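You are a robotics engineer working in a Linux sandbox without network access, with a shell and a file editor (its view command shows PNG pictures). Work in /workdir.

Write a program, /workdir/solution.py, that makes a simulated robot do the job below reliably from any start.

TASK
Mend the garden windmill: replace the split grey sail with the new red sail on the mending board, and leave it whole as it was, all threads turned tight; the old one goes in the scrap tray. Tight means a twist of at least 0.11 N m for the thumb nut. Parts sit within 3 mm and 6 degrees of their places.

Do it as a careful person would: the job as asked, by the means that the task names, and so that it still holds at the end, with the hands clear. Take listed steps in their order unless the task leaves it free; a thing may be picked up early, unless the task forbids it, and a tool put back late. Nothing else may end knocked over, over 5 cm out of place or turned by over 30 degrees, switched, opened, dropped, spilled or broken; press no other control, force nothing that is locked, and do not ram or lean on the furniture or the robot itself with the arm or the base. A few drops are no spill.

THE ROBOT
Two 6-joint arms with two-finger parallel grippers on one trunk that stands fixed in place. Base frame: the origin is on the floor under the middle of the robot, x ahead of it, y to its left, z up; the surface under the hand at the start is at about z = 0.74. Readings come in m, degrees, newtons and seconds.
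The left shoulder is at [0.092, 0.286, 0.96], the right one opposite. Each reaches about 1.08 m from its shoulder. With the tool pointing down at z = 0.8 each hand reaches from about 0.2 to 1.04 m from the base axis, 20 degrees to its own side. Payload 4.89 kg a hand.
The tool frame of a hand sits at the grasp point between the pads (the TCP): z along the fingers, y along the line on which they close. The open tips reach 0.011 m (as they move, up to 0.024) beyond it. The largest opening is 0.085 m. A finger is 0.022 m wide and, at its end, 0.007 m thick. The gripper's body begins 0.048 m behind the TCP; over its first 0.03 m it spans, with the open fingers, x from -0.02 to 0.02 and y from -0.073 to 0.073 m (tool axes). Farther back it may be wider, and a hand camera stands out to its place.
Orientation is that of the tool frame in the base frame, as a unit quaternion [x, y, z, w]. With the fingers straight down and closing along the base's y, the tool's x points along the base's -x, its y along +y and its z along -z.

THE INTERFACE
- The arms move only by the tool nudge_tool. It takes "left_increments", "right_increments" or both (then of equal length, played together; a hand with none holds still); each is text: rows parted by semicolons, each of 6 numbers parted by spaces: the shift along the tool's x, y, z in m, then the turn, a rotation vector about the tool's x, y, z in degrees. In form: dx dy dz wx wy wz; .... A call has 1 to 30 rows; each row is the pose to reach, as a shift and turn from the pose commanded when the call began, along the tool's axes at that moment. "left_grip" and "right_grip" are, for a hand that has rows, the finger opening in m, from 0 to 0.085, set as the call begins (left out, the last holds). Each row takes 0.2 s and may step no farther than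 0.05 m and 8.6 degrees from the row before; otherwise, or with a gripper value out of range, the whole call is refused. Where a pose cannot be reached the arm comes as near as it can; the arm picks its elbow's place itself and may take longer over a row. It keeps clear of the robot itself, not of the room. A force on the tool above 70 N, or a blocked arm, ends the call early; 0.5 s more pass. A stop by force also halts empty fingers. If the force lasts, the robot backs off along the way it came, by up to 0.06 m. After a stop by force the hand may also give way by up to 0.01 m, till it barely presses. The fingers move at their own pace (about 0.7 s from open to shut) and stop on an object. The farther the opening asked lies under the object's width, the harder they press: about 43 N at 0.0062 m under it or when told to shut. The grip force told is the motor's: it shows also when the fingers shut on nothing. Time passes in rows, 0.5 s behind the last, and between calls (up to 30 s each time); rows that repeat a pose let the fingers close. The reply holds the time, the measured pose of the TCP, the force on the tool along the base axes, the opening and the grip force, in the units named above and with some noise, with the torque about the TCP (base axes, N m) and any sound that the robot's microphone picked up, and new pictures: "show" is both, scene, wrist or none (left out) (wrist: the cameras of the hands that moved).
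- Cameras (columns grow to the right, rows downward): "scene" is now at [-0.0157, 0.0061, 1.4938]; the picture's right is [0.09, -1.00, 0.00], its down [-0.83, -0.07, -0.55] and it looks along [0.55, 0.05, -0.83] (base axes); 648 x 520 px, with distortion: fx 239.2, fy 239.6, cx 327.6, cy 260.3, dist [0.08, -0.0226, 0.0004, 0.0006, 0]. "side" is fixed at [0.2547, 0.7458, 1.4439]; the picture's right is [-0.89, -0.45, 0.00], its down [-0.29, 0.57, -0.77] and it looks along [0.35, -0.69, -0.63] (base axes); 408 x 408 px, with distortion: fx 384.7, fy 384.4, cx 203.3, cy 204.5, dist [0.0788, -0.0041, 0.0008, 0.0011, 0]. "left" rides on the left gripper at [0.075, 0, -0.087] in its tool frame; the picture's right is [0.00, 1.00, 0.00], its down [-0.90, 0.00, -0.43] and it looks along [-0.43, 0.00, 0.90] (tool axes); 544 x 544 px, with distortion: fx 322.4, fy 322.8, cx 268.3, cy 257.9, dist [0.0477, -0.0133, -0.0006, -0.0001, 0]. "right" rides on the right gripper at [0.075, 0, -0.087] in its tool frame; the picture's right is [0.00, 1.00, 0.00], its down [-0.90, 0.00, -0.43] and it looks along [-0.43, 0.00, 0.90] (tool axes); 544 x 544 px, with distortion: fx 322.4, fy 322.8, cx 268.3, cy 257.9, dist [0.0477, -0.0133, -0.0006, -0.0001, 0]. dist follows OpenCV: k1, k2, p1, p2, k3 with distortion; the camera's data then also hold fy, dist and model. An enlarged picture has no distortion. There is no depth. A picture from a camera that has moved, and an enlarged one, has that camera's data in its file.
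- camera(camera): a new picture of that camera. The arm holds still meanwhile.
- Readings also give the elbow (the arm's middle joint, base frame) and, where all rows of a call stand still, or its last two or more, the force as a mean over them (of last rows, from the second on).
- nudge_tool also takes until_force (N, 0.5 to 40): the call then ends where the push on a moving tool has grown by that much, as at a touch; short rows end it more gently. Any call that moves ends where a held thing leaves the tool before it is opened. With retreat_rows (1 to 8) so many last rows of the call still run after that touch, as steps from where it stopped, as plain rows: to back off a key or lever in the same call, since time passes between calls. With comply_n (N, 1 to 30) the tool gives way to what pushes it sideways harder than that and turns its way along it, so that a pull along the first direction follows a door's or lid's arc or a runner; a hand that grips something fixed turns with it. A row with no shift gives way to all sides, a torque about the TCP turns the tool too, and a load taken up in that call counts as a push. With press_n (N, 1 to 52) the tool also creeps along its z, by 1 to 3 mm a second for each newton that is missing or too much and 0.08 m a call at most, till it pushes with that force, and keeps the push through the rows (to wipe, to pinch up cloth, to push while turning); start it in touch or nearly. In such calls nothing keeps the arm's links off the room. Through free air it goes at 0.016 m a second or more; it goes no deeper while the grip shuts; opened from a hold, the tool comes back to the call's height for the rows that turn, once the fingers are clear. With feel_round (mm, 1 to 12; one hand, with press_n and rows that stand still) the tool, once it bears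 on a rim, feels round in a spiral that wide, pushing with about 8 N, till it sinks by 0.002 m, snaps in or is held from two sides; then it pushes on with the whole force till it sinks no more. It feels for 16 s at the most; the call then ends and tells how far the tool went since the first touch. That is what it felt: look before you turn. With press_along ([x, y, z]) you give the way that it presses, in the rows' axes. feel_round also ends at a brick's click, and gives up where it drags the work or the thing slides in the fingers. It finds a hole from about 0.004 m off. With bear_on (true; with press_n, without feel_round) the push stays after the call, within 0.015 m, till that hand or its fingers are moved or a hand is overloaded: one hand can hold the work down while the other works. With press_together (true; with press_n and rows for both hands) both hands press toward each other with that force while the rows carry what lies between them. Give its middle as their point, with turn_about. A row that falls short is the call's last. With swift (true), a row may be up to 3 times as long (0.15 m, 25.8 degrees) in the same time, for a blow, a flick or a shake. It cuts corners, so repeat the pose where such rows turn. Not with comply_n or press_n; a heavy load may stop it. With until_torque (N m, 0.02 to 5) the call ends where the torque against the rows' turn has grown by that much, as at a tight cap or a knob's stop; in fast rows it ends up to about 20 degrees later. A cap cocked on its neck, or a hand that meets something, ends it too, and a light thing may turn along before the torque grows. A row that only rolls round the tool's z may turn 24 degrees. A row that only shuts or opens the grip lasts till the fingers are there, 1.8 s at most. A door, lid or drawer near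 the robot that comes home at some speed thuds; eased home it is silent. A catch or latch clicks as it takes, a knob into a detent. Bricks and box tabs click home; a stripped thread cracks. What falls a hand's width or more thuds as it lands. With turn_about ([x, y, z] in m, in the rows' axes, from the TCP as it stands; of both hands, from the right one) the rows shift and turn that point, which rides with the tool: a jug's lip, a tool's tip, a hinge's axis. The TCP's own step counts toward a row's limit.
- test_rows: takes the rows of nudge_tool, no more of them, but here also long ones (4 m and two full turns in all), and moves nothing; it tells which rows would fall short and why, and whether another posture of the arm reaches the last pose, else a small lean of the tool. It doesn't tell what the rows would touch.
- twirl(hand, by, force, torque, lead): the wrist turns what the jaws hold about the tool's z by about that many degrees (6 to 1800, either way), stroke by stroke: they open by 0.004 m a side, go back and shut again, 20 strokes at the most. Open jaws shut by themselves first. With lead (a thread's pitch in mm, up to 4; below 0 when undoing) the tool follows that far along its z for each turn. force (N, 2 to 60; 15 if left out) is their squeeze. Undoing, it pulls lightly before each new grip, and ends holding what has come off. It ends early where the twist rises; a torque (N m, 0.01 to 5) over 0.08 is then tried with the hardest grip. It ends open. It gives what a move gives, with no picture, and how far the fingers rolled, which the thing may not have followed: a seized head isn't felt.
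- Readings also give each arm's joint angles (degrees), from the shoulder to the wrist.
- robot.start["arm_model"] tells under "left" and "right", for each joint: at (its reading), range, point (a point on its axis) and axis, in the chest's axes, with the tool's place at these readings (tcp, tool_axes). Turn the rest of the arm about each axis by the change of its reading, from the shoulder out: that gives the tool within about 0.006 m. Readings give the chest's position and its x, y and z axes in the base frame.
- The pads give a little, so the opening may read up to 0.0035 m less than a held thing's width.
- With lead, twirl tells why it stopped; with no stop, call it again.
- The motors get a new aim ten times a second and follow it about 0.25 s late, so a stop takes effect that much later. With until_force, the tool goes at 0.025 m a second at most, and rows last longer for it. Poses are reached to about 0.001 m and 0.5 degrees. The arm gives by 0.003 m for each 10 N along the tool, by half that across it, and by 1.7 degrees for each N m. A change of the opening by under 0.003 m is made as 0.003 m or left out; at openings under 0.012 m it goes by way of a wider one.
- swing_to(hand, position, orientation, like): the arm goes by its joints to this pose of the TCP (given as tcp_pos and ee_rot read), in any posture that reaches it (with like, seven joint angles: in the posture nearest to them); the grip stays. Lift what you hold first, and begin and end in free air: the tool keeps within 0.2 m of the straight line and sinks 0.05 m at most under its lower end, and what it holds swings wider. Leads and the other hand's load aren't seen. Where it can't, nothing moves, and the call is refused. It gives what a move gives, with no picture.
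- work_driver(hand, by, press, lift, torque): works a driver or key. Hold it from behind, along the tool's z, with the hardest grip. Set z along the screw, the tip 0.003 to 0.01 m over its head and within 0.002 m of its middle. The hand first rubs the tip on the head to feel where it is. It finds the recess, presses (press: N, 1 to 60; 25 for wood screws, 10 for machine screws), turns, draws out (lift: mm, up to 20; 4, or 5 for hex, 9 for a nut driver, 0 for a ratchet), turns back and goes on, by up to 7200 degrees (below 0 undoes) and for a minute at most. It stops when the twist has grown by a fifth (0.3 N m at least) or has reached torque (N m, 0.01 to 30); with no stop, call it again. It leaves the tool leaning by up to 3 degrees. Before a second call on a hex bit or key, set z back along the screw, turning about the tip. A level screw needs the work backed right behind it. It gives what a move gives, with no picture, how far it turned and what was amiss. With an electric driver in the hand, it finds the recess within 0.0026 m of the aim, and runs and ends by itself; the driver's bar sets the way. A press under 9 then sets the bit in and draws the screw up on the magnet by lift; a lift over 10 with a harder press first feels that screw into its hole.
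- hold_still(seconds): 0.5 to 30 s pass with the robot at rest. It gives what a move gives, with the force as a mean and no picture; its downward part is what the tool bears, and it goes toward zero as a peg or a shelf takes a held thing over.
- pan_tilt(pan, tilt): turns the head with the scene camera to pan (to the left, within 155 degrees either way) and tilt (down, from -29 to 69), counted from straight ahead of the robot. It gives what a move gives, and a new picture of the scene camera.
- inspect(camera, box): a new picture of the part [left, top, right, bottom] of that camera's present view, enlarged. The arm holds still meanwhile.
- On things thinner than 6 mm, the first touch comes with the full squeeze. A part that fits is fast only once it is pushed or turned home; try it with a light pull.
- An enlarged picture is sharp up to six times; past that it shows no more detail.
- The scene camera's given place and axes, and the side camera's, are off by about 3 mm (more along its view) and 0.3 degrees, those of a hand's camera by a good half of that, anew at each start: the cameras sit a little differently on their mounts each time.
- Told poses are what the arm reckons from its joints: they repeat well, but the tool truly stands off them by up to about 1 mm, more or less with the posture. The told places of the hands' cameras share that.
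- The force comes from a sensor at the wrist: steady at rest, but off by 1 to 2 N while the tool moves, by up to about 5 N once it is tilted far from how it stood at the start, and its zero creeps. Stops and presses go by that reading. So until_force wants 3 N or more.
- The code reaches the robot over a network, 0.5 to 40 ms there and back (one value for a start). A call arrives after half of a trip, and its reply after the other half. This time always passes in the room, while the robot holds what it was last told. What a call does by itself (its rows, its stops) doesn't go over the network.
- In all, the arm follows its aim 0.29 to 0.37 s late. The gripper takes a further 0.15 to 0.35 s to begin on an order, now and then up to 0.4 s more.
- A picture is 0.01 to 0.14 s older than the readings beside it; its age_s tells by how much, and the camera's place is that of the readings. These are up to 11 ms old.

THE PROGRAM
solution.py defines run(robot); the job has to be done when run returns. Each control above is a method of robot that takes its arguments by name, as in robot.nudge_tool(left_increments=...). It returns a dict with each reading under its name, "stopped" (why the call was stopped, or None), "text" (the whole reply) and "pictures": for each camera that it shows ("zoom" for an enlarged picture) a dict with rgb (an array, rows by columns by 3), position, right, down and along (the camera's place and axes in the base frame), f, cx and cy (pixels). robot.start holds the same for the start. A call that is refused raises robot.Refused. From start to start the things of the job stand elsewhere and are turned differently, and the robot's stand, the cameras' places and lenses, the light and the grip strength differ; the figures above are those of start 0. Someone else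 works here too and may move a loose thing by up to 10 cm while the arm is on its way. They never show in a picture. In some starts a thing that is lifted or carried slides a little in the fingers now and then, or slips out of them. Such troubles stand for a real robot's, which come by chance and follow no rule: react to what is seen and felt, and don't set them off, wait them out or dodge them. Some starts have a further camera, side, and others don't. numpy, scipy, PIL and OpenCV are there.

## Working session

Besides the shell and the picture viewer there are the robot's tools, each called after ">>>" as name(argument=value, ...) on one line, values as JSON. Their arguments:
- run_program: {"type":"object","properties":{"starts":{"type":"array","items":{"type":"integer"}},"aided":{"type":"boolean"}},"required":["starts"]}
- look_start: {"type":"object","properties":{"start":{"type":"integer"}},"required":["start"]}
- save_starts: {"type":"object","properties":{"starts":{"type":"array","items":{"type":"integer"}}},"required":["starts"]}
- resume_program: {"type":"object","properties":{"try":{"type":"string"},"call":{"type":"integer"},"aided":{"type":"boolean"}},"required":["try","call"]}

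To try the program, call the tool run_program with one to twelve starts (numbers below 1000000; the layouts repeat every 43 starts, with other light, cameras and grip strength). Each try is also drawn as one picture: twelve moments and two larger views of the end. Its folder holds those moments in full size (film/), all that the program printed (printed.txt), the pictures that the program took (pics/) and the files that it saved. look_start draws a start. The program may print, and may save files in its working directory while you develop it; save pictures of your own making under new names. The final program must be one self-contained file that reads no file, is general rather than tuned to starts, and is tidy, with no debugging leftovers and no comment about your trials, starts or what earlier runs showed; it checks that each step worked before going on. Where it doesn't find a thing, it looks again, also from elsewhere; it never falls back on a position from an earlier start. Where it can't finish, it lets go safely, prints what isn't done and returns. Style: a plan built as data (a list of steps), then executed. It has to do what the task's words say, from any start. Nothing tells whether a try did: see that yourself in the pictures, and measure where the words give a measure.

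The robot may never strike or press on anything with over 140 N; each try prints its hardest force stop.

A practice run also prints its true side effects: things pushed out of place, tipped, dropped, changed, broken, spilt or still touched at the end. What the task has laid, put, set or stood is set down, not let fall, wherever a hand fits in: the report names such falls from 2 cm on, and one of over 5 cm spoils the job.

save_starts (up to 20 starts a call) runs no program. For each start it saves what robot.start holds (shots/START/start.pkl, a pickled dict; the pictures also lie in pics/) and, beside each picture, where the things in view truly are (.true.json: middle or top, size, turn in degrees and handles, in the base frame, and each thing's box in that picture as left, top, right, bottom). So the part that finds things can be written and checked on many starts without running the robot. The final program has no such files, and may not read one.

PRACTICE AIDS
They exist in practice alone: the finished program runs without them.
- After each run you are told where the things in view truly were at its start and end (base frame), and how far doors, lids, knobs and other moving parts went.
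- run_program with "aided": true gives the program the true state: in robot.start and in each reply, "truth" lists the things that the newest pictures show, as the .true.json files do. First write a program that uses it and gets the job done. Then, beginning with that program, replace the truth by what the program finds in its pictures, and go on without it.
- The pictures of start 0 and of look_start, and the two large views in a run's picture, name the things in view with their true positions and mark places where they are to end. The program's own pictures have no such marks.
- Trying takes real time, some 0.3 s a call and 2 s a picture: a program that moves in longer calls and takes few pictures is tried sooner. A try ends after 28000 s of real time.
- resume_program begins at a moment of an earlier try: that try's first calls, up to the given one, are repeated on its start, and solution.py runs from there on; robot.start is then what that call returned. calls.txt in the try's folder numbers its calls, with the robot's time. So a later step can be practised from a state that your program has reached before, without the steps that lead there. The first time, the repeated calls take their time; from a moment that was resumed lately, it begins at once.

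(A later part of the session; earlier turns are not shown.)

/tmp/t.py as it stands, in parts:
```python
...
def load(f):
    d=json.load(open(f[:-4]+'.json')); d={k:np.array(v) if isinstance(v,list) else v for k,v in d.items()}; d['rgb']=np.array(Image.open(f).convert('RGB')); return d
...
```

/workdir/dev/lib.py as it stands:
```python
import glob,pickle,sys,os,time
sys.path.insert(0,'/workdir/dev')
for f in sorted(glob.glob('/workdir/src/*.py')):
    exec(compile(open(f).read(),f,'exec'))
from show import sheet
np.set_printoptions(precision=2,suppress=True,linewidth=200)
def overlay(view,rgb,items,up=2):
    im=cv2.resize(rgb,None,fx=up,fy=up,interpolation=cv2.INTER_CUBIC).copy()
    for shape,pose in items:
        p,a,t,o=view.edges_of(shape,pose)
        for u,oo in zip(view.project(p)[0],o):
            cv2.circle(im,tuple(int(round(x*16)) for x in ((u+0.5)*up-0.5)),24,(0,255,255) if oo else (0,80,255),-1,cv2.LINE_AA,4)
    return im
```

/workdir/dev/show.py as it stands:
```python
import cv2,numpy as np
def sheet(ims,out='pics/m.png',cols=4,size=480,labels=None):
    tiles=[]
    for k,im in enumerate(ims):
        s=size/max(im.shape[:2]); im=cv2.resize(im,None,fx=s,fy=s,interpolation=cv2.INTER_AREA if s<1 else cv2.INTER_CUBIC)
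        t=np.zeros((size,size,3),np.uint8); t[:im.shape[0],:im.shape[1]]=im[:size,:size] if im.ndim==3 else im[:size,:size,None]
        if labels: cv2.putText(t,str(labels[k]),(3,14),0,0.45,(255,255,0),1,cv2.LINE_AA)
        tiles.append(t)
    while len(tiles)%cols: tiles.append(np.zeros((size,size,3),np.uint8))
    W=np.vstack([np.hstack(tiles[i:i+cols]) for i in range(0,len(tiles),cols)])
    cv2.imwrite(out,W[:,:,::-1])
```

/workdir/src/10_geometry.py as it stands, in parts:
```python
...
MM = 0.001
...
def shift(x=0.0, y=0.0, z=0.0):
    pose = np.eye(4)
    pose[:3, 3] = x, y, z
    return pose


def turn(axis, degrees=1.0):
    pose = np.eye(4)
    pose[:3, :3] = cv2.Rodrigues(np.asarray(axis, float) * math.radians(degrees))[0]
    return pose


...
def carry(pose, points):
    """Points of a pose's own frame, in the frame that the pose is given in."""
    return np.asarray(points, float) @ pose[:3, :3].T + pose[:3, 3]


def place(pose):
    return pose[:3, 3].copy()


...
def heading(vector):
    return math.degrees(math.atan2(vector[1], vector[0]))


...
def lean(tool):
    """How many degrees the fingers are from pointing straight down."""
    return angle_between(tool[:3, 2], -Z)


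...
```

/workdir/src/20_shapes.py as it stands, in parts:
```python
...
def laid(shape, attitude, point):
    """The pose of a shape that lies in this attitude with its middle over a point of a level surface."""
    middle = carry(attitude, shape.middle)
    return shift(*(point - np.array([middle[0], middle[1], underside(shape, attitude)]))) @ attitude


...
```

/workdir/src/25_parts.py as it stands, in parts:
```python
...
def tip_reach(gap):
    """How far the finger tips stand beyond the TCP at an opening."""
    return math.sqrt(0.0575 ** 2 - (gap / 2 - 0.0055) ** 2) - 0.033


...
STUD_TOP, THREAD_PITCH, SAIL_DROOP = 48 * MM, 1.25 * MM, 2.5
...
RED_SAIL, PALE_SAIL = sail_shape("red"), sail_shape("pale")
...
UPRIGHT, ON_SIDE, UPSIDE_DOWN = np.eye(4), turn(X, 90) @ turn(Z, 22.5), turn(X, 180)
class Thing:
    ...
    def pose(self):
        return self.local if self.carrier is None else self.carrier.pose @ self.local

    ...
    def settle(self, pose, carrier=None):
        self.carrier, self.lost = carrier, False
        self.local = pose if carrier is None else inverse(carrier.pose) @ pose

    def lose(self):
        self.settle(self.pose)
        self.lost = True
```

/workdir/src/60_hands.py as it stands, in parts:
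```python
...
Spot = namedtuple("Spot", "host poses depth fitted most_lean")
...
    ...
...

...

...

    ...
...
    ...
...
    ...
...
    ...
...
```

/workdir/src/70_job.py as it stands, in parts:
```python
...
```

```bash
           (0.9, 0.9), (-0.9, -0.9), (0.9, -0.9), (-0.9, 0.9)]


def opened(grip):
    return hand_shape(round((grip.width + PLAY) / MM))


def shut(grip):
    return hand_shape(round(grip.width / MM) + 2)


def backed(tool, by=STANDOFF):
    return tool @ shift(z=-by)


class Hands(Bench):
    """Plans grips, and takes things from one place to another."""

    def aside(self, thing):
        """Free places on the board, to both sides of the stake."""
        places = ((90, 170), (-85, 180), (90, 250), (-85, 260), (-105, 10), (115, 10), (-30, -270), (-30, -150))
        upright = turn(Y, 7) if thing.grips is SAIL_GRIPS else UPRIGHT
        poses = [laid(thing.shape, turn(Z, yaw) @ upright, np.array([x, y, 0]) * MM)
                 for x, y in places for yaw in range(0, 360, 90)]
        return Spot(self.board, poses, 10 * MM, False, 50)

    def scrap(self, thing):
        places = ((0, 0), (0, 18), (0, -18), (12, 22), (-12, 22), (12, -22), (-12, -22))
        poses = [laid(thing.shape, turn(Z, yaw) @ turn(Y, 7), np.array([x, y, 4]) * MM) for x, y in places for yaw in (0, 180)]
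        return Spot(self.tray, poses, 28 * MM, False, 50)

    def seat(self, thing):
        if thing.grips is SAIL_GRIPS:
            return Spot(self.hub, [thing.seat], 18 * MM, True, 50)
        poses = [turn(Z, yaw) @ thing.seat for yaw in range(0, 360, 45)]
        return Spot(self.hub, poses, STUD_TOP - thing.seat[2, 3], True, 50)

    # ---- planning

    def grip_cost(self, arm, thing, pose, grip, most_lean=62):
        """How awkward a grip is for a thing at a pose; infinite where the hand has no room or no reach."""
        tool = pose @ grip.pose
        if lean(tool) > most_lean:
            return math.inf
        room = math.inf
        for shape, at in ((shut(grip), tool), *((opened(grip), backed(tool, by)) for by in (0, 0.02, STANDOFF))):
            room = min(room, self.room(shape, at, thing))
            if room < 1 * MM:
                return math.inf
        above = shift(z=max(0.0, self.ceiling + 0.05 - tool[2, 3])) @ tool
        if any(arm.solve(at) is None for at in (tool, backed(tool), above)):
            return math.inf
        return (lean(tool) / 25) ** 2 + (max(0.0, 3.5 - room / MM) / 2) ** 2

    def berth(self, arm, thing, grip, spot):
        """The cost and the pose on its host of the best place in a spot, for a thing held so."""
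        best = (math.inf, None)
        for rank, local in enumerate(spot.poses):
            pose = spot.host.pose @ local
            roll = angle_between((pose @ grip.pose)[:3, 0], arm.pose[:3, 0] if arm.load else arm.home[:3, 0])
            cost = roll / 400 + 0.04 * rank * (not spot.fitted)
            if cost > best[0] or lean(pose @ grip.pose) > spot.most_lean:
                continue
            if not spot.fitted:
                room = min(self.room(thing.shape, shift(z=up * MM) @ pose, thing) for up in (12, 30, 48, 66))
                if room < 5 * MM:
                    continue
                cost += max(0.0, 10 - room / MM) / 5
            cost += self.grip_cost(arm, thing, pose, grip, spot.most_lean)
            best = min(best, (cost, local), key=lambda entry: entry[0])
        return best

    @staticmethod
    def sound_grips(thing, pose):
        """The grips from above, for a thing at a pose, whose fingers touch it only where they should."""
        for grip in sorted(thing.grips, key=lambda grip: grip.cost + (lean(pose @ grip.pose) / 25) ** 2):
            if lean(pose @ grip.pose) < 62 and room_between(shut(grip), grip.pose, thing.shape, np.eye(4)) > 0 \
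                    and room_between(opened(grip), backed(grip.pose, 0.02), thing.shape, np.eye(4)) > 2 * MM:
                yield grip

    def direct_grip(self, arm, thing, spot):
        """The best grip with which one arm can both take a thing and put it in a spot, or None."""
        choices = []
        for grip in self.sound_grips(thing, thing.pose):
            if any(lean(spot.host.pose @ local @ grip.pose) < spot.most_lean for local in spot.poses):
                cost = grip.cost + self.grip_cost(arm, thing, thing.pose, grip)
                cost += self.berth(arm, thing, grip, spot)[0] if cost < math.inf else 0
                roll = angle_between((thing.pose @ grip.pose)[:3, 0], arm.home[:3, 0])
                choices += [(cost + roll / 1000, grip)] * (cost < math.inf)
                if len(choices) == 12:
                    break
        return min(choices, key=lambda entry: entry[0])[1] if choices else None

    def meeting(self, giver, giving, taker, taking, thing):
        """A pose of a thing in the air at which one hand can take it from the other, or None."""
        one, other = giving.pose[:3, 2], taking.pose[:3, 2]
        ways = ((shut(giving), giving.pose, opened(taking), taking.pose), (opened(giving), giving.pose, shut(taking), taking.pose))
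        if not 65 < angle_between(one, other) < 155 or any(
                room_between(still, at, moving, backed(to, by)) < 4 * MM
                for way in ways for still, at, moving, to in (way, way[2:] + way[:2]) for by in (0, 0.02)):
            return None
        across, up = unit(one - other) * (1 if giver.side == "right" else -1), -unit(one + other)
        attitude = inverse(frame([np.cross(across, up), across, up], (place(giving.pose) + place(taking.pose)) / 2))
        for (x, y), yaw, tip in itertools.product(((-0.06, -0.16), (-0.12, -0.05), (-0.12, 0.1)), (0, 25, -25), (0, -20, 20)):
            pose = moved_to(turn(Z, yaw) @ turn(Y, tip), carry(self.board.pose, (x, y, 0.21))) @ attitude
            if all(arm.solve(at) is not None and self.room(opened(grip), at, thing) > 0.02
                   for arm, grip in ((giver, giving), (taker, taking))
                   for at in (pose @ grip.pose, backed(pose @ grip.pose, 0.08))):
                return pose
        return None

    def relay(self, giver, taker, thing, spot):
        """Grips for both hands, and a meeting pose, for a thing that no hand can turn far enough alone."""
        givings = [(grip.cost + self.grip_cost(giver, thing, thing.pose, grip), grip)
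                   for grip in self.sound_grips(thing, thing.pose)]
        takings = [(grip.cost + self.berth(taker, thing, grip, spot)[0], grip)
                   for grip in itertools.islice(self.sound_grips(thing, spot.host.pose @ spot.poses[0]), 60)]
        pairs = [(a + b + (angle_between(giving.pose[:3, 2], taking.pose[:3, 2]) / 60 - 1.5) ** 2, giving, taking)
                 for a, giving in givings for b, taking in takings if a + b < math.inf]
        for _, giving, taking in sorted(pairs, key=lambda entry: entry[0]):
            pose = self.meeting(giver, giving, taker, taking, thing)
            if pose is not None:
                return giving, taking, pose
        return None

    # ---- doing

    def reach(self, arm, tool):
        """Brings the open fingers round a thing, from the standoff."""
        arm.home_in(backed(tool, 22 * MM))
        if arm.feel(tool, pace=4 * MM, force=6):
            raise Trouble("the %s fingers met something" % arm.side)

    def seize(self, arm, thing, grip):
        self.reach(arm, thing.pose @ grip.pose)
        arm.grasp(grip.width)
        arm.load = thing
        thing.settle(arm.pose @ inverse(grip.pose), arm)

    def release(self, arm, host=None):
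        """Opens the fingers and draws them back."""
        thing, arm.load = arm.load, None
        if thing.carrier is arm:
            thing.settle(thing.pose, host)
        arm.set_gap(arm.width + PLAY)
        arm.go(backed(arm.pose), pace=12 * MM)

    def pick(self, arm, thing, grip):
        self.travel(arm, backed(thing.pose @ grip.pose), grip.width + PLAY)
        self.recheck(arm, thing.carrier or thing)
        self.seize(arm, thing, grip)
        arm.go(shift(z=max(0.04, self.seat(thing).depth + 0.012)) @ arm.pose, pace=8 * MM)
        self.see_held(thing)

    def take(self, thing, spot, side):
        """Gets a thing into a hand so that it can go to a spot: the named hand if that will do."""
        if thing.lost:
            self.locate(thing)
        arms = sorted(self.arms.values(), key=lambda arm: arm.side != side)
        for arm in arms:
            grip = self.direct_grip(arm, thing, spot)
            if grip:
                return self.pick(arm, thing, grip)
        for giver, taker in (arms, arms[::-1]):
            plan = self.relay(giver, taker, thing, spot)
            if plan:
                giving, taking, pose = plan
                self.pick(giver, thing, giving)
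                self.travel(giver, pose @ inverse(thing.local))
                self.travel(taker, backed(pose @ taking.pose, 0.07), taking.width + PLAY, alone=False)
                if not self.see_held(thing, taker):
                    raise Trouble("the %s hand cannot make out the %s" % (taker.side, thing.name))
                self.seize(taker, thing, taking)
                self.release(giver)
                self.see_held(thing)
                return None
        thing.lose()
        raise Trouble("no hand can take hold of the %s" % thing.name)

    def held_berth(self, thing, spot):
        arm = thing.carrier
        return self.berth(arm, thing, Grip(inverse(thing.local), arm.width, 0), spot)[1]

    def lower(self, thing, spot):
        """Takes a held thing to a spot and lowers it till it rests there; the fingers stay shut."""
        arm, goal = thing.carrier, self.held_berth(thing, spot)
        if goal is None:
            raise Trouble("there is no room for the %s on the %s" % (thing.name, spot.host.name))

        def tool(height, x=0.0, y=0.0):
            return shift(z=height) @ spot.host.pose @ goal @ shift(x * MM, y * MM) @ inverse(thing.local)

        if spot.host is not self.board:
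            self.peek(arm, spot.host, tool(spot.depth))
        self.travel(arm, tool(spot.depth + 12 * MM))
        for x, y in FUMBLES if spot.fitted else FUMBLES[:1]:
            if not self.see_held(thing) and spot.fitted:
                raise Trouble("the %s cannot be made out in the fingers" % thing.name)
            arm.home_in(tool(spot.depth + 3 * MM, x, y))
            if not arm.feel(tool(-7 * MM, x, y), pace=(1.5 if spot.fitted else 2.5) * MM):
                raise Trouble("the %s found nothing to rest on" % thing.name)
            if arm.pose[2, 3] - tool(0)[2, 3] < (3 if spot.fitted else 8) * MM:
                return
            arm.go(tool(spot.depth + 6 * MM, x, y), pace=8 * MM)
        raise Trouble("the %s does not go down into its place" % thing.name)

    def set_down(self, thing):
        arm = thing.carrier
        self.lower(thing, self.aside(thing))
        self.release(arm)

    def fetch(self, thing, spot, side):
        """Sees to it that a hand holds a thing in a way that suits a spot."""
        if isinstance(thing.carrier, Arm) and not (self.see_held(thing) and self.held_berth(thing, spot) is not None):
            self.set_down(thing)
            thing.lose()
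        if not isinstance(thing.carrier, Arm):
            self.take(thing, spot, side)
        return thing.carrier
E
cat > src/70_job.py <<'E'


# ---------------------------------------------------------------- the steps of the job

STROKE = 225  # degrees for each turn of the wrist: a whole number of the nut's flats
SNUG, TIGHT = 0.06, 0.18  # N m; the task asks for 0.11 at the least


class Job(Hands):
    """Each step begins from what is known now, so it can be tried again after a trouble."""

    def survey(self):
        if self.hub.lost:
            self.find_windmill()

    def reach_nut(self, arm, way):
        """Brings the open fingers round the nut on its stud, with the wrist wound up to turn it one way."""
        nut = self.parts["nut"]
        level = [grip for grip in nut.grips if lean(grip.pose) < 1 and grip.cost == 0]
        best = lambda: max(level, key=lambda grip: arm.roll_left(nut.pose @ grip.pose, way))
        self.travel(arm, backed(nut.pose @ best().pose), level[0].width + PLAY)
        view = self.recheck(arm, self.hub)
        poses = [fit(NUT, nut.pose @ turn(Z, yaw), [view], 3, held=[0, 1] + LEVEL) for yaw in (0, 15, -15)]
        pose = max(poses, key=lambda pose: agreement(NUT, pose, [view]))
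        if agreement(NUT, pose, [view]) < SEEN:
            nut.lose()
            raise Trouble("the nut is not on its stud")
        nut.settle(pose, self.hub)
        grip = best()
        arm.go(backed(nut.pose @ grip.pose))
        self.reach(arm, nut.pose @ grip.pose)
        return grip

    def turn_nut(self, arm, degrees, sink=0.0, **options):
        """Turns the gripped nut, following its thread."""
        nut, start = self.parts["nut"], arm.pose
        stopped = arm.stroke(place(self.hub.pose), degrees, THREAD_PITCH * degrees / 360 - sink, **options)
        if nut.carrier is self.hub:
            turned = degrees + wrapped(heading(arm.pose[:3, 0]) - heading(start[:3, 0]) - degrees + 170 * np.sign(degrees) * bool(stopped)) \
                - 170 * np.sign(degrees) * bool(stopped)
            nut.local = shift(z=THREAD_PITCH * turned / 360) @ turn(Z, turned) @ nut.local
        return stopped

    def wind_back(self, arm, grip, degrees):
        arm.set_gap(grip.width + PLAY)
        arm.stroke(place(self.hub.pose), degrees)
        arm.home_in(moved_to(arm.aim, place(self.parts["nut"].pose @ grip.pose)))

    def undo_nut(self, side):
        arm, nut = self.arms[side], self.parts["nut"]
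        if nut.carrier is not self.hub:
            return
        grip = self.reach_nut(arm, 1)
        for _ in range(16):
            arm.rest()
            slack = arm.force[2]
            arm.grasp(grip.width)
            self.turn_nut(arm, STROKE)
            if not arm.tug(slack):
                arm.load = nut
                nut.settle(nut.pose, arm)
                if arm.feel(shift(z=8 * MM) @ arm.pose, force=3):
                    raise Trouble("the nut still holds on its thread")
                arm.go(shift(z=20 * MM) @ arm.pose)
                return
            self.wind_back(arm, grip, -STROKE)
        raise Trouble("the nut does not come off")

    def set_aside(self, name, side):
        thing = self.parts[name]
        if isinstance(thing.carrier, Arm):
            self.see_held(thing)
        else:
            self.take(thing, self.aside(thing), side)
        arm = thing.carrier
        self.set_down(thing)
        self.recheck(arm, thing)

    def discard(self, name, side):
        thing = self.parts[name]
        if self.tray.lost:
            self.locate(self.tray)
        if thing.lost:
            self.locate(thing)
        if not self.in_tray(thing):
            arm = self.fetch(thing, self.scrap(thing), side)
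            self.lower(thing, self.scrap(thing))
            self.release(arm)
            self.travel(arm, shift(z=0.08) @ arm.pose, grip=0.085)
            self.recheck(arm, self.tray)
            view = self.snap(arm, thing, thing.middle, 0.17)
            pose = fit(thing.shape, thing.pose, [view], 12)
            thing.settle(pose)
            if agreement(thing.shape, pose, [view]) < SEEN or not self.in_tray(thing):
                thing.lose()
                raise Trouble("the %s is not to be seen in the tray" % thing.name)

    def in_tray(self, thing):
        corners = carry(inverse(self.tray.pose) @ thing.pose, thing.shape.corners)
        return thing.carrier is None and np.all(np.abs(corners[:, :2]) < (0.085, 0.06)) and corners[:, 2].min() < 0.015

    def mount(self, name, side):
        thing = self.parts[name]
        if thing.lost:
            self.locate(thing)
        if not self.in_place(thing):
            arm = self.fetch(thing, self.seat(thing), side)
            self.lower(thing, self.seat(thing))
            self.release(arm)
            self.recheck(arm, self.hub)
            view = self.snap(arm, thing, thing.middle, thing.shape.size + 0.025)
            thing.settle(fit(thing.shape, thing.pose, [view], 5))
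            if agreement(thing.shape, thing.pose, [view]) < SEEN or not self.in_place(thing):
                thing.lose()
                raise Trouble("the %s is not to be seen in its place" % thing.name)
        thing.settle(self.hub.pose @ (sail_seat(0, SAIL_DROOP) if thing.grips is SAIL_GRIPS else thing.seat), self.hub)

    def in_place(self, thing):
        off = inverse(self.hub.pose @ thing.seat) @ thing.pose
        askew = np.linalg.norm(rotation_vector(off)) if thing.period == 360 else angle_between(off[:3, 2] * np.sign(off[2, 2]), Z)
        moved = carry(off, thing.shape.middle) - thing.shape.middle if thing.period < 360 else place(off)
        return not isinstance(thing.carrier, Arm) and np.linalg.norm(moved) < 3 * MM and askew < 6

    def start_nut(self, side):
        """Sets the nut on the stud's tip and turns it till its thread has caught."""
        nut = self.parts["nut"]
        poses = [turn(Z, yaw) @ shift(z=STUD_TOP - 1 * MM) for yaw in range(0, 360, 45)]
        arm = self.fetch(nut, Spot(self.hub, poses, 1 * MM, True, 10), side)
        wound = max(poses, key=lambda pose: arm.roll_left(self.hub.pose @ pose @ inverse(nut.local), -1))
        arm.rest()
        slack = arm.force[2]
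        self.lower(nut, Spot(self.hub, [wound], 1 * MM, True, 12))
        arm.play([shift(z=-0.7 * MM) @ arm.aim] * 2)
        self.turn_nut(arm, -280)
        if not arm.tug(slack):
            raise Trouble("the nut's thread has not caught")
        self.release(arm, self.hub)
        nut.local = turn(Z, heading(nut.local[:3, 0])) @ shift(z=nut.local[2, 3])

    def tighten_nut(self, side):
        arm = self.arms[side]
        grip = self.reach_nut(arm, -1)
        for _ in range(16):
            arm.rest()
            idle = arm.moment[2]
            arm.grasp(grip.width)
            if self.turn_nut(arm, -STROKE, until_torque=SNUG):
                break
            self.wind_back(arm, grip, STROKE)
        else:
            raise Trouble("the nut turns on and on")
        for _ in range(16):
            twists = []
            for _ in range(3):
                arm.rest()
                twists.append(abs(arm.moment[2] - idle))
            if np.mean(twists) > TIGHT:
                arm.set_gap(grip.width + PLAY)
                arm.go(backed(arm.pose), pace=12 * MM)
                return
            self.turn_nut(arm, -4)
        raise Trouble("the nut does not get tight")

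    def finish(self):
        self.park(*self.arms.values())

    def recover(self):
        """After a trouble, opens any fingers that carry nothing, and raises both hands."""
        for arm in self.arms.values():
            arm.rest()
            if not arm.load and distance(arm.pose, arm.home) > 0.02:
                arm.aim = arm.pose.copy()
                arm.set_gap(max(arm.gap, arm.width) + PLAY / 2)
                arm.go(backed(arm.pose, 0.03), pace=10 * MM)
        self.survey()


# ---------------------------------------------------------------- the plan

PLAN = [
    ("find the windmill", Job.survey),
    ("calibrate the left camera", Job.calibrate, "left"),
    ("calibrate the right camera", Job.calibrate, "right"),
    ("undo the thumb nut", Job.undo_nut, "left"),
    ("set the thumb nut aside", Job.set_aside, "nut", "left"),
    ("set the green bead aside", Job.set_aside, "bead", "left"),
    ("set the yellow disc aside", Job.set_aside, "disc", "left"),
    ("put the split sail in the scrap tray", Job.discard, "old sail", "right"),
    ("fit the new sail", Job.mount, "new sail", "right"),
    ("put the yellow disc back", Job.mount, "disc", "left"),
    ("put the green bead back", Job.mount, "bead", "left"),
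    ("start the thumb nut on its thread", Job.start_nut, "left"),
    ("turn the thumb nut tight", Job.tighten_nut, "left"),
    ("clear the hands", Job.finish),
]
TRIES = 4


def run(robot):
    job = Job(robot)
    for number, (title, step, *details) in enumerate(PLAN):
        for attempt in range(TRIES):
            try:
                if attempt:
                    job.recover()
                step(job, *details)
                break
            except (Trouble, robot.Refused) as trouble:
                print("%s: %s" % (title, trouble))
        else:
            print("Not done: " + "; ".join(entry[0] for entry in PLAN[number:]))
            return
    print("The windmill is mended.")
E
cat > dev/tail.py <<'E'


# ======== dev harness
import pickle, time, sys, os, traceback
np.set_printoptions(precision=2, suppress=True, linewidth=200)
_LOG = open("log.txt", "w"); _S = dict(n=0, truth={}, clock=0.0, t0=time.time(), k=0, pics=[])
def _log(*a): print(*a, file=_LOG); _LOG.flush()
_NAMES = {"thumb nut": "thumb nut", "green bead": "green spacer bead", "yellow disc": "yellow face disc", "split grey sail": "split grey sail",
          "new red sail": "red sail", "scrap tray": "scrap tray", "windmill": "windmill hub"}
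class _Proxy:
    def __init__(s, robot): s.r = robot; s.start = robot.start; s.Refused = robot.Refused
    def __getattr__(s, name):
        def call(**k):
            rep = getattr(s.r, name)(**k); _S["n"] += 1
            if rep.get("truth"): _S["truth"] = rep["truth"]
            if name == "inspect":
                _S["pics"].append(rep["pictures"]["zoom"]); return rep
            _S["clock"] = rep.get("clock", _S["clock"])
            side = "left" if "left_increments" in k else "right" if "right_increments" in k else _S.get("side", "left"); _S["side"] = side
            rows = k.get(side + "_increments", "").count(";") + 1
            opt = {a.replace(side + "_", ""): round(b, 4) for a, b in k.items() if not a.endswith("increments")}
            _log("  #%d t%.0f %s %s r%d" % (_S["n"], _S["clock"], name[:5], side[0], rows), opt or "", "p", np.array(rep[side + "_tcp_pos"]) * 1e3, "f", np.array(rep.get(side + "_mean force", rep[side + "_ft_force"])),
                 "mz", rep[side + "_moment"][2], "g", round(rep[side + "_finger_gap"] * 1e3, 1), "j6", rep[side + "_joint angles"][-1], "STOP " + rep["stopped"] if rep["stopped"] else "",
                 [(a, b) for a, b in rep.items() if "sound" in a or "heard" in a] or "")
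            if rep["stopped"] and "touch" not in rep["stopped"]: _log("   TEXT", rep["text"][:300].replace("\n", " | "))
            return rep
        return call
_vinit = View.__init__
def _vi(s, picture, *a): _vinit(s, picture, *a); s.rgb = picture["rgb"]; s.no = _S["n"]; s.best = -1
View.__init__ = _vi
_agree = agreement
def agreement(shape, pose, views):
    a = _agree(shape, pose, views); _S["last"] = a
    for v in views:
        if a > v.best or getattr(v, "shape", None) is not shape:
            v.k = getattr(v, "k", 0) + (getattr(v, "shape", shape) is not shape); v.best = a; v.shape = shape
            im = v.rgb.copy(); p, _, _, o = v.edges_of(shape, pose)
            for u, oo in zip(v.project(p)[0], o): cv2.circle(im, tuple(int(x * 16) for x in u), 16, (0, 255, 255) if oo else (0, 80, 255), -1, cv2.LINE_AA, 4)
            cv2.putText(im, "%d %.2f" % (v.no, a), (4, 40), 0, 0.8, (255, 0, 255), 2)
            cv2.imwrite("fit_%03d_%d.jpg" % (v.no, v.k), im[:, :, ::-1])
    _log("     agree %.2f %s <- %s" % (a, [v.no for v in views], sys._getframe(1).f_code.co_name))
    return a
_settle = Thing.settle
def _st(s, pose, carrier=None):
    old = None if s.local is None else s.pose
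    _settle(s, pose, carrier)
    if _S["n"] and s.name in _NAMES:
        mid = place(s.pose) - 0.012 * Z if s.name == "windmill" else s.middle
        T = [np.array(t["centre"]) for t in _S["truth"] if t["name"] == _NAMES[s.name]]
        err = min((mid - t for t in T), key=np.linalg.norm) * 1e3 if T else ""
        _log("    SET", s.name, "<-", sys._getframe(1).f_code.co_name, mid * 1e3, Rotation.from_matrix(s.pose[:3, :3]).as_euler("ZYX", degrees=True).round(1), "err", err,
             "d", "" if old is None else (place(s.pose) - place(old)) * 1e3, "" if not isinstance(carrier, Arm) else "inhand %s %s" % (place(s.local) * 1e3, rotation_vector(turn(Y, 180) @ s.local).round(1)))
Thing.settle = _st
def _wrap(entry):
    title, step, *d = entry
    def f(job, *a):
        _log("STEP", title, "call", _S["n"], "clock", _S["clock"], "real %.0f" % (time.time() - _S["t0"]))
        try: return step(job, *a)
        except Exception as e: _log("TROUBLE", repr(e)); raise
        finally:
            state = {t.name + str(i): (getattr(t.carrier, "side", getattr(t.carrier, "name", None)), t.local, t.lost) for i, t in enumerate(job.things)}
            state["cams"] = [(c.offset, c.bias) for c in (job.scene, job.arms["left"].camera, job.arms["right"].camera)]
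            state["widths"] = [a.width for a in job.arms.values()]; state["call"] = _S["n"]; state["after"] = title
            _S.setdefault("states", []).append(state); pickle.dump(_S["states"], open("states.pkl", "wb"))
    return (title, f, *d)
PLAN[:] = [_wrap(e) for e in PLAN]
_run = run
def run(robot):
    if "RESUME" in globals():
        st = RESUME; _S["n"] = st["call"]; init = Job.__init__
        robot.start["pictures"] = {n: robot.camera(camera=n)["pictures"][n] for n in ("scene", "left", "right")}
        robot.start.setdefault("arm_model", st["arm_model"]); _S["n"] += 3
        def again(job, r):
            init(job, r)
            for c, (o, b) in zip((job.scene, job.arms["left"].camera, job.arms["right"].camera), st["cams"]): c.offset, c.bias = np.array(o), np.array(b)
            for a, w in zip(job.arms.values(), st["widths"]): a.note(r.start); a.aim = a.pose.copy(); a.width = w
            for i, t in enumerate(job.things):
                c, l, t.lost = st[t.name + str(i)]; t.local = None if l is None else np.array(l)
                t.carrier = job.hub if c == "windmill" else job.arms.get(c)
                if c in job.arms: job.arms[c].load = t
        Job.__init__ = again
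        del PLAN[:[e[0] for e in PLAN].index(st["after"]) + 1]
    if "UNTIL" in globals(): del PLAN[[e[0] for e in PLAN].index(UNTIL) + 1:]
    _run(_Proxy(robot))
    _log("END clock", _S["clock"], "real %.0f" % (time.time() - _S["t0"]))
E
cat > build.py <<'E'
"""build.py [clean | dev [until TITLE] [resume RUN TITLE] [extra FILE]]"""
import sys,glob,pickle,numpy as np
a=sys.argv[1:]
src=''.join(open(f).read() for f in sorted(glob.glob('/workdir/src/*.py')))
if a and a[0]=='dev':
    if 'extra' in a: src+=open(a[a.index('extra')+1]).read()
    src+=open('/workdir/dev/tail.py').read()
    if 'until' in a: src+='\nUNTIL=%r\n'%a[a.index('until')+1]
    if 'resume' in a:
        run,title=a[a.index('resume')+1:a.index('resume')+3]
        st=[s for s in pickle.load(open(f'/workdir/runs/{run}/states.pkl','rb')) if s['after']==title][-1]
        n=int(run.split('start')[1])%43
        st['arm_model']=pickle.load(open(f'/workdir/shots/{n}/start.pkl','rb'))['arm_model']
        def plain(x):
            if isinstance(x,np.ndarray): return x.tolist()
            if isinstance(x,(list,tuple)): return [plain(y) for y in x]
            if isinstance(x,dict): return {k:plain(v) for k,v in x.items()}
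            return x.item() if isinstance(x,np.generic) else x
        src+='\nRESUME=%r\n'%plain(st); print('resume call',st['call'])
open('/workdir/solution.py','w').write(src); compile(src,'solution.py','exec')
E
python3 build.py dev && wc -l src/*.py && python3 -m pyflakes solution.py 2>&1 | head
```

```text
   97 src/10_geometry.py
  136 src/20_shapes.py
  123 src/25_parts.py
  194 src/30_vision.py
  176 src/40_arm.py
  255 src/50_bench.py
  230 src/60_hands.py
  213 src/70_job.py
 1424 total
python3.13: No module named pyflakes
```

```bash
cd /workdir && cat > dev/t_plan.py <<'E'
exec(open('dev/lib.py').read())
import json
class R:
    def __init__(s,n): s.start=pickle.load(open(f'shots/{n}/start.pkl','rb'))
def things(n):
    T=[]
    for f in glob.glob(f'shots/{n}/pics/*.true.json'): T+=json.load(open(f))['things']
    return T
def setup(n):
    j=Job(R(n)); T=things(n); get=lambda name:[t for t in T if t['name']==name]
    hub=np.array(get('windmill hub')[0]['centre'])
    j.hub.settle(shift(*hub[:2],0.812)@turn(Z,-135))
    for t in (j.stake,j.board,j.surroundings): t.settle(shift(*hub[:2],0.752))
    t=get('scrap tray')[0]; j.tray.settle(shift(*t['centre'][:2],0.752)@turn(Z,t['yaw']))
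    for a in j.arms.values(): a.pose=a.home.copy()
    return j,[t for t in get('red sail') if t['centre'][2]<0.8][0]
def desc(g): return 'tip %s z %s y %s w%.0f'%(np.round(carry(g.pose,tip_reach(g.width)*Z)*1e3),np.round(g.pose[:3,2],1),np.round(g.pose[:3,1],1),g.width*1e3)
def plan(j,th,spot,side):
    t=time.time(); arms=sorted(j.arms.values(),key=lambda a:a.side!=side)
    for a in arms:
        g=j.direct_grip(a,th,spot)
        if g:
            T=th.pose@g.pose; c,b=j.berth(a,th,g,spot); G=spot.host.pose@b@g.pose
            return '%s %s yaw %.0f lean %.0f cost %.1f -> yaw %.0f lean %.0f cost %.1f (%.1fs)'%(a.side,desc(g),heading(-T[:3,0]),lean(T),j.grip_cost(a,th,th.pose,g),heading(-G[:3,0]),lean(G),c,time.time()-t)
    for gv,tk in (arms,arms[::-1]):
        p=j.relay(gv,tk,th,spot)
        if p: return 'RELAY %s %s lean %.0f | %s | meet %s leans %.0f (%.1fs)'%(gv.side,desc(p[0]),lean(th.pose@p[0].pose),desc(p[1]),np.round(place(p[2]),2),lean(p[2]@p[0].pose),time.time()-t)
    return 'NONE (%.1fs)'%(time.time()-t)
if __name__=='__main__':
  for n,eul in ((0,(-150,18,-10)),(13,(-110,-1.5,-89.5)),(39,(-163,1,170)),(23,(-110,17,-21))):
    j,red=setup(n); print('==',n)
    for name in ('nut','bead','disc'):
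        th=j.parts[name]
        if n==0 or n==23: print(name,plan(j,th,j.aside(th),'left'))
        th.lose()
    th=j.parts['old sail']; print('old',plan(j,th,j.scrap(th),'right')); th.lose()
    th=j.parts['new sail']; P=np.eye(4); P[:3,:3]=Rotation.from_euler('ZYX',eul,degrees=True).as_matrix(); P[:3,3]=np.array(red['centre'])-P[:3,:3]@RED_SAIL.middle
    th.settle(P); print('new',plan(j,th,j.seat(th),'right'))
    if n==0:
        for name,rest in (('bead',ON_SIDE),('nut',ON_SIDE),('nut',UPSIDE_DOWN)):
            th=j.parts[name]; th.settle(laid(th.shape,turn(Z,20)@rest,place(j.board.pose)+[0.09,0.17,0]))
            sp=j.seat(th) if name=='bead' else Spot(j.hub,[turn(Z, yaw) @ shift(z=STUD_TOP - 1 * MM) for yaw in range(0, 360, 45)],MM,True,10)
            print(name,'side',plan(j,th,sp,'left')); th.lose()
E
python3 dev/t_plan.py
```

```text
== 0Traceback (most recent call last):
  File "/workdir/dev/t_plan.py", line 34, in <module>
    if n==0 or n==23: print(name,plan(j,th,j.aside(th),'left'))
                                 ~~~~^^^^^^^^^^^^^^^^^^^^^^^^^
  File "/workdir/dev/t_plan.py", line 21, in plan
    g=j.direct_grip(a,th,spot)
  File "/workdir/src/60_hands.py", line 100, in direct_grip
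    choices += [(cost + roll / 1000, grip)] * (cost < math.inf)
               ~~~~~~~~~~~~~~~~~~~~~~~~~~~~~^~~~~~~~~~~~~~~~~~~
TypeError: can't multiply sequence by non-int of type 'numpy.bool'
```

```bash
cd /workdir && python3 - <<'E'
s=open('src/60_hands.py').read()
s=s.replace('''                choices += [(cost + roll / 1000, grip)] * (cost < math.inf)
''','''                if cost < math.inf:
                    choices.append((cost + roll / 1000, grip))
''')
open('src/60_hands.py','w').write(s)
E
python3 dev/t_plan.py
```

```text
== 0
nut left tip [0. 0. 4.] z [ 0. -0. -1.] y [-0.4 -0.9  0. ] w30 yaw 23 lean 0 cost 0.0 -> yaw -23 lean 0 cost 0.1 (2.6s)
bead left tip [0. 0. 3.] z [ 0. -0. -1.] y [-0.3 -1.   0. ] w22 yaw 30 lean 0 cost 0.0 -> yaw -15 lean 0 cost 0.2 (0.6s)
disc left tip [0. 0. 3.] z [ 0. -0. -1.] y [-0.3 -1.   0. ] w54 yaw 30 lean 0 cost 0.0 -> yaw -15 lean 0 cost 0.2 (0.6s)
old right tip [30.  0.  1.] z [ 0.  0. -1.] y [ 0. -1. -0.] w18 yaw 45 lean 2 cost 0.0 -> yaw 46 lean 7 cost 0.2 (1.5s)
new right tip [31.  0.  1.] z [ 0.3  0.  -1. ] y [ 0. -1. -0.] w18 yaw 33 lean 10 cost 0.2 -> yaw 45 lean 15 cost 0.5 (0.6s)
bead side NONE (12.4s)
nut side RELAY left tip [-3. -6. 11.] z [-0.4 -0.9 -0. ] y [-0.9  0.4 -0. ] w30 lean 0 | tip [0. 0. 4.] z [ 0. -0. -1.] y [ 0.4  0.9 -0. ] w30 | meet [0.45 0.02 0.94] leans 45 (1.3s)
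nut side NONE (2.7s)
== 13
old right tip [30.  0.  1.] z [ 0.  0. -1.] y [ 0. -1. -0.] w18 yaw 45 lean 2 cost 0.0 -> yaw 90 lean 7 cost 0.3 (0.6s)
new RELAY right tip [ 0.  6. -3.] z [0. 1. 0.] y [0. 0. 1.] w30 lean 2 | tip [36.  0.  1.] z [-0.3  0.  -1. ] y [ 0. -1. -0.] w18 | meet [ 0.53 -0.14  0.94] leans 45 (1.1s)
== 39
old right tip [30.  0.  1.] z [ 0.  0. -1.] y [ 0. -1. -0.] w18 yaw 45 lean 2 cost 0.0 -> yaw 90 lean 7 cost 0.3 (0.6s)
new RELAY right tip [ 2.  0. -5.] z [0.3 0.  1. ] y [0. 1. 0.] w18 lean 17 | tip [31.  0.  1.] z [ 0.3  0.  -1. ] y [ 0. -1. -0.] w18 | meet [ 0.55 -0.14  0.97] leans 75 (1.4s)
== 23
nut left tip [0. 0. 4.] z [ 0. -0. -1.] y [-0.4 -0.9  0. ] w30 yaw 23 lean 0 cost 0.0 -> yaw -23 lean 0 cost 0.1 (2.1s)
bead left tip [0. 0. 3.] z [ 0. -0. -1.] y [-0.3 -1.   0. ] w22 yaw 30 lean 0 cost 0.0 -> yaw -15 lean 0 cost 0.2 (0.7s)
disc left tip [0. 0. 3.] z [ 0. -0. -1.] y [-0.3 -1.   0. ] w54 yaw 30 lean 0 cost 0.0 -> yaw -15 lean 0 cost 0.2 (4.5s)
old right tip [30.  0.  1.] z [ 0.  0. -1.] y [ 0. -1. -0.] w18 yaw 45 lean 2 cost 0.0 -> yaw 31 lean 7 cost 0.4 (0.9s)
new right tip [30.  0.  4.] z [ 0.  0. -1.] y [0. 1. 0.] w18 yaw -110 lean 27 cost 1.1 -> yaw -135 lean 0 cost 0.3 (0.7s)
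```

```bash
cd /workdir && python3 build.py dev
```

```text
(no output)
```

>>> run_program(starts=[0], aided=true)

```text
start 0: the program ran to its end; ended at 662 s after 286 calls; force stops 0; side effects: mill stake was pushed out of place; picture: runs/011_start0/film.png
truly, at the start (base frame, m): windmill hub middle [0.51, 0.17, 0.8], turned -45.0 degrees; white sail middle [0.56, 0.119, 0.81], turned -45.0 degrees; red sail middle [0.56, 0.22, 0.81], turned 45.0 degrees; white sail middle [0.46, 0.22, 0.81], turned 135.0 degrees; red sail middle [0.37, -0.146, 0.756], turned -151.0 degrees; yellow face disc middle [0.51, 0.17, 0.831], turned -90.0 degrees; green spacer bead middle [0.51, 0.17, 0.844], turned -90.0 degrees; thumb nut middle [0.51, 0.17, 0.86], turned -90.0 degrees; split grey sail middle [0.46, 0.119, 0.81], turned -135.0 degrees; scrap tray inside top [0.582, 0.004, 0.756], turned -134.0 degrees; scrap tray middle [0.582, 0.004, 0.766], turned -134.0 degrees; windmill stake middle [0.51, 0.315, 0.806], turned -90.0 degrees; windmill leaflet middle [0.873, 0.243, 0.873], turned -88.0 degrees; mending board middle [0.52, 0.17, 0.758], turned -90.0 degrees; purple t-shirt middle [0.465, -0.376, 0.766], its own corners (two of the hem, then the upper outer ends) [[0.377, -0.329, 0.742], [0.493, -0.447, 0.742], [0.512, -0.425, 0.756], [0.443, -0.302, 0.741]], the middle of its top edge [0.572, -0.441, 0.748], 20% lying open
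truly, at the end (base frame, m): windmill hub middle [0.559, 0.252, 0.8], turned -66.0 degrees; white sail middle [0.589, 0.188, 0.811], turned -66.0 degrees; red sail middle [0.624, 0.281, 0.81], turned 24.0 degrees; white sail middle [0.53, 0.317, 0.811], turned 114.0 degrees; red sail middle [0.37, -0.146, 0.756], turned -151.0 degrees; yellow face disc middle [0.559, 0.252, 0.831], turned -109.0 degrees; green spacer bead middle [0.559, 0.252, 0.844], turned -105.0 degrees; thumb nut middle [0.559, 0.252, 0.866], turned -113.0 degrees; split grey sail middle [0.494, 0.223, 0.81], turned -156.0 degrees; scrap tray inside top [0.582, 0.004, 0.756], turned -134.0 degrees; windmill stake middle [0.607, 0.389, 0.806], turned -109.0 degrees; mending board middle [0.52, 0.17, 0.758], turned -90.0 degrees; purple t-shirt middle [0.465, -0.376, 0.766], its own corners (two of the hem, then the upper outer ends) [[0.377, -0.329, 0.742], [0.493, -0.447, 0.742], [0.512, -0.425, 0.756], [0.443, -0.302, 0.741]], the middle of its top edge [0.572, -0.441, 0.748], 20% lying open; yellow duster middle [0.453, -0.665, 0.757], its own corners [[0.47, -0.667, 0.741], [0.431, -0.768, 0.747], [0.474, -0.717, 0.782], [0.493, -0.559, 0.741]], 29% lying open; scrap tray middle [0.582, 0.004, 0.766], turned -134.0 degrees; windmill leaflet middle [0.873, 0.243, 0.873], turned -88.0 degrees
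undo the thumb nut: the nut still holds on its thread
set the thumb nut aside: the thumb nut has left the fingers
set the thumb nut aside: the thumb nut is not to be seen
set the thumb nut aside: the thumb nut is not to be seen
set the thumb nut aside: the thumb nut is not to be seen
Not done: set the thumb nut aside; set the green bead aside; set the yellow disc aside; put the split sail in the scrap tray; fit the new sail; put the yellow disc back; put the green bead back; start the thumb nut on its thread; turn the thumb nut tight; clear the hands
```

```bash
cd /workdir && L=runs/011_start0/log.txt; grep -v agree $L | sed -n 1,48p | cut -c1-170; echo ...; grep -n "STOP\|TEXT\|TROUBLE" $L | cut -c1-330; grep "r4 " $L | head -12 | cut -c1-150
```

```text
STEP find the windmill call 0 clock 0.0 real 0
  #1 t2 nudge l r8  p [ 469.5  550.4 1080. ] f [ 0.3 -0.3  0.6] mz 0.0 g 85.1 j6 -35.9  
  #2 t6 nudge r r13  p [ 470.3 -480.4 1080.2] f [-0.2  0.7  0.8] mz 0.0 g 85.1 j6 -27.2  
  #4 t10 pan_t r r1 {'pan': 0, 'tilt': 52} p [ 470.4 -480.2 1080.2] f [0.  0.7 0.9] mz 0.01 g 85.1 j6 -27.2  
    SET windmill <- find_windmill [499.32 169.44 805.87] [-135.4    0.    -0. ] err [-10.68  -0.56   5.87] d [499.32 169.44 817.87] 
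STEP calibrate the left camera call 5 clock 10.0 real 17
  #6 t18 nudge l r17 {'grip': 0.085} p [501.4 175.6 931.9] f [0.3 0.3 1.3] mz 0.0 g 85.1 j6 -91.3  
  #8 t21 nudge l r14 {'grip': 0.085} p [463.1 189.8 922.6] f [ 2.2 -3.  -0.1] mz 0.07 g 85.1 j6 -19.7  
  #10 t25 nudge l r14 {'grip': 0.085} p [494.8 164.6 932. ] f [0.3 1.  0.5] mz -0.01 g 85.1 j6 60.2  
    SET windmill <- calibrate [509.89 170.03 799.86] [-134.9    0.    -0. ] err [-0.11  0.03 -0.14] d [10.57  0.58 -6.01] 
STEP calibrate the right camera call 11 clock 24.9 real 30
  #12 t29 nudge l r13  p [ 468.7  550.1 1080.5] f [1.4 0.5 0.1] mz 0.0 g 85.1 j6 -35.8  
  #13 t33 nudge r r18 {'grip': 0.085} p [500.8 174.  924. ] f [-0.2  0.4  0.6] mz 0.01 g 85.1 j6 65.0  
  #15 t36 nudge r r14 {'grip': 0.085} p [483.5 137.9 915.5] f [-0.8  0.1 -1.2] mz -0.06 g 85.1 j6 -11.3  
  #17 t40 nudge r r14 {'grip': 0.085} p [513.5 162.8 925. ] f [-0.6  0.5  0. ] mz 0.0 g 85.1 j6 -86.0  
  #19 t42 hold_ r r1 {'seconds': 0.5} p [513.5 162.8 925.1] f [-0.4   0.61  0.03] mz -0.01 g 85.1 j6 -86.0  
STEP undo the thumb nut call 19 clock 41.8 real 46
  #20 t46 nudge r r19  p [ 473.3 -481.2 1079.9] f [-0.2  0.8  0.5] mz 0.01 g 85.1 j6 -27.2  
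  #21 t52 nudge l r23 {'grip': 0.0416} p [510.9 169.6 924.1] f [ 1.   0.2 -0.1] mz 0.0 g 41.1 j6 -143.1  
    SET windmill <- recheck [509.98 169.43 799.86] [-135.    0.   -0.] err [-0.02 -0.57 -0.14] d [ 0.09 -0.59  0.  ] 
    SET thumb nut <- reach_nut [509.98 169.43 859.55] [-135.    0.   -0.] err [-0.02 -0.57 -0.45] d [-0.   0.   0.1] 
  #23 t53 nudge l r2  p [510.  169.8 923.2] f [0.8 0.2 0.2] mz 0.0 g 41.1 j6 -143.5  
  #24 t54 nudge l r3  p [510.2 169.4 900.7] f [0.5 0.2 0.4] mz 0.01 g 41.1 j6 -143.5  
  #25 t55 nudge l r2  p [510.1 169.4 900.7] f [ 0.7  0.1 -0.3] mz 0.03 g 41.1 j6 -143.5  
  #26 t56 nudge l r2  p [510.2 169.6 900.7] f [ 0.5  0.3 -0.3] mz 0.0 g 41.1 j6 -143.3  
  #27 t58 nudge l r6 {'until_force': 6} p [509.8 169.3 877.6] f [ 0.8  0.1 -0.6] mz 0.02 g 41.1 j6 -143.5  
  #28 t59 hold_ l r1 {'seconds': 0.5} p [509.8 169.4 877.5] f [ 0.89  0.18 -0.28] mz 0.01 g 41.1 j6 -143.5  
  #29 t61 nudge l r3 {'grip': 0.0231} p [509.7 169.5 877.6] f [ 0.81  0.41 -0.18] mz 0.01 g 29.6 j6 -143.5  
  #30 t64 nudge l r12  p [510.  169.2 878.4] f [0.9 1.6 0.2] mz 0.0 g 29.6 j6 81.5  
  #31 t66 nudge l r4  p [510.3 169.4 879.4] f [ 0.96  0.58 -2.79] mz -0.01 g 29.6 j6 81.4  
  #32 t67 nudge l r2  p [510.3 169.1 878.3] f [ 0.7  0.5 -0.3] mz -0.01 g 29.6 j6 81.4  
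  #33 t68 nudge l r3 {'grip': 0.0416} p [510.3 169.1 878.3] f [ 0.57  0.05 -0.24] mz 0.0 g 41.4 j6 81.4  
  #34 t71 nudge l r12  p [510.  168.8 878.8] f [0.5 0.1 0.2] mz 0.0 g 41.4 j6 -143.6  
  #35 t72 nudge l r2  p [510.  170.  878.9] f [0.7 0.1 0.1] mz 0.0 g 41.4 j6 -143.1  
  #36 t73 nudge l r2  p [510.1 169.  878.9] f [0.9 0.4 0.3] mz -0.01 g 41.4 j6 -143.5  
  #37 t74 nudge l r2  p [510.1 170.  879.7] f [0.8 0.  0.1] mz -0.01 g 41.4 j6 -143.6  
  #38 t76 hold_ l r1 {'seconds': 0.5} p [510.  170.  879.8] f [ 0.96 -0.04  0.23] mz -0.01 g 41.4 j6 -143.6  
  #39 t77 nudge l r3 {'grip': 0.0231} p [510.1 169.9 879.9] f [0.88 0.03 0.28] mz 0.0 g 29.6 j6 -143.6  
  #40 t80 nudge l r12  p [509.8 169.3 880.5] f [ 1.7 -0.7  0.4] mz -0.03 g 29.6 j6 81.3  
  #41 t82 nudge l r4  p [509.9 169.5 881.8] f [ 1.69 -0.31 -2.28] mz 0.0 g 29.6 j6 81.2  
  #42 t83 nudge l r2  p [510.2 169.4 880.7] f [ 1.3 -0.1  0.4] mz 0.01 g 29.6 j6 81.3  
  #43 t84 nudge l r3 {'grip': 0.0416} p [510.2 169.4 880.7] f [1.1  0.04 0.35] mz 0.0 g 41.4 j6 81.3  
  #44 t87 nudge l r12  p [509.7 169.5 880.5] f [ 0.8  0.  -0.5] mz 0.0 g 41.4 j6 -143.8  
  #45 t88 nudge l r2  p [509.7 169.4 880.4] f [0.8 0.3 0.4] mz -0.01 g 41.4 j6 -142.9  
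  #46 t89 nudge l r2  p [510.6 169.5 879.4] f [1.4 0.5 0.3] mz 0.01 g 41.4 j6 -143.8  
  #47 t90 nudge l r2  p [509.8 169.5 880.4] f [ 0.5 -0.1  0.3] mz 0.0 g 41.4 j6 -143.2  
  #48 t91 hold_ l r1 {'seconds': 0.5} p [509.7 169.5 880.4] f [ 0.51 -0.11  0.21] mz 0.0 g 41.4 j6 -143.2  
  #49 t94 nudge l r3 {'grip': 0.0231} p [509.7 169.5 880.4] f [ 0.51 -0.18  0.23] mz 0.0 g 29.6 j6 -143.2  
...
126:  #103 t182 nudge l r5 {'until_force': 3} p [509.7 170.3 888.4] f [ 1.1 -0.9 -1.7] mz -0.02 g 29.6 j6 81.4 STOP stopped in row 5 (left hand): the force on the tool changed by as much as was asked; the commanded pose now lies on the row's line, as far along as the tool got 
127:   TEXT clock: 182.3 | left_tcp_pos: [0.5097, 0.1703, 0.8884] | left_ee_rot: [-0.557, 0.83, -0.002, -0.003] | left_ft_force: [1.1, -0.9, -1.7] | left_moment: [0.1, 0.16, -0.02] | left_finger_gap: 0.0296 | left_grasp_force: 41.2 | left_joint angles: [13.7, 12.2, 0.0, 116.4, 128.5, 89.6, 81.4] | left_elbow: [0.1461, 0.392, 1
128:TROUBLE Trouble('the nut still holds on its thread')
145:  #107 t187 nudge l r15  p [596.9 333.2 911.3] f [0.2 0.3 0.1] mz -0.01 g 23.7 j6 18.6 STOP stopped in row 9 (left hand): the held thing left the tool; the commanded pose is now the measured one 
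146:   TEXT clock: 186.8 | left_tcp_pos: [0.5969, 0.3332, 0.9113] | left_ee_rot: [-0.204, 0.979, 0.003, -0.001] | left_ft_force: [0.2, 0.3, 0.1] | left_moment: [-0.06, 0.03, -0.01] | left_finger_gap: 0.0237 | left_grasp_force: 0.1 | left_joint angles: [-4.9, 14.0, 0.0, 109.9, 123.8, 90.3, 18.6] | left_elbow: [0.163, 0.4221, 1.
148:TROUBLE Trouble('the thumb nut has left the fingers')
425:TROUBLE Trouble('the thumb nut is not to be seen')
663:TROUBLE Trouble('the thumb nut is not to be seen')
931:TROUBLE Trouble('the thumb nut is not to be seen')
  #31 t66 nudge l r4  p [510.3 169.4 879.4] f [ 0.96  0.58 -2.79] mz -0.01 g 29.6 j6 81.4  
  #41 t82 nudge l r4  p [509.9 169.5 881.8] f [ 1.69 -0.31 -2.28] mz 0.0 g 29.6 j6 81.2  
  #51 t98 nudge l r4  p [509.9 170.  882.2] f [ 0.95  1.05 -2.83] mz 0.0 g 29.6 j6 81.4  
  #61 t114 nudge l r4  p [509.8 169.6 882.5] f [ 0.35  0.62 -2.69] mz 0.0 g 29.6 j6 81.2  
  #71 t130 nudge l r4  p [509.6 169.1 883.1] f [ 0.6  -0.44 -3.29] mz 0.02 g 29.6 j6 81.8  
  #81 t147 nudge l r4  p [509.8 170.  884.1] f [ 0.99 -0.09 -1.86] mz 0.0 g 29.6 j6 81.5  
  #91 t163 nudge l r4  p [510.5 169.3 885.1] f [ 1.24 -0.84 -3.28] mz -0.02 g 29.6 j6 81.4  
  #101 t180 nudge l r4  p [509.7 170.3 885.9] f [ 0.8  -0.56 -1.41] mz 0.01 g 29.6 j6 81.6  
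```

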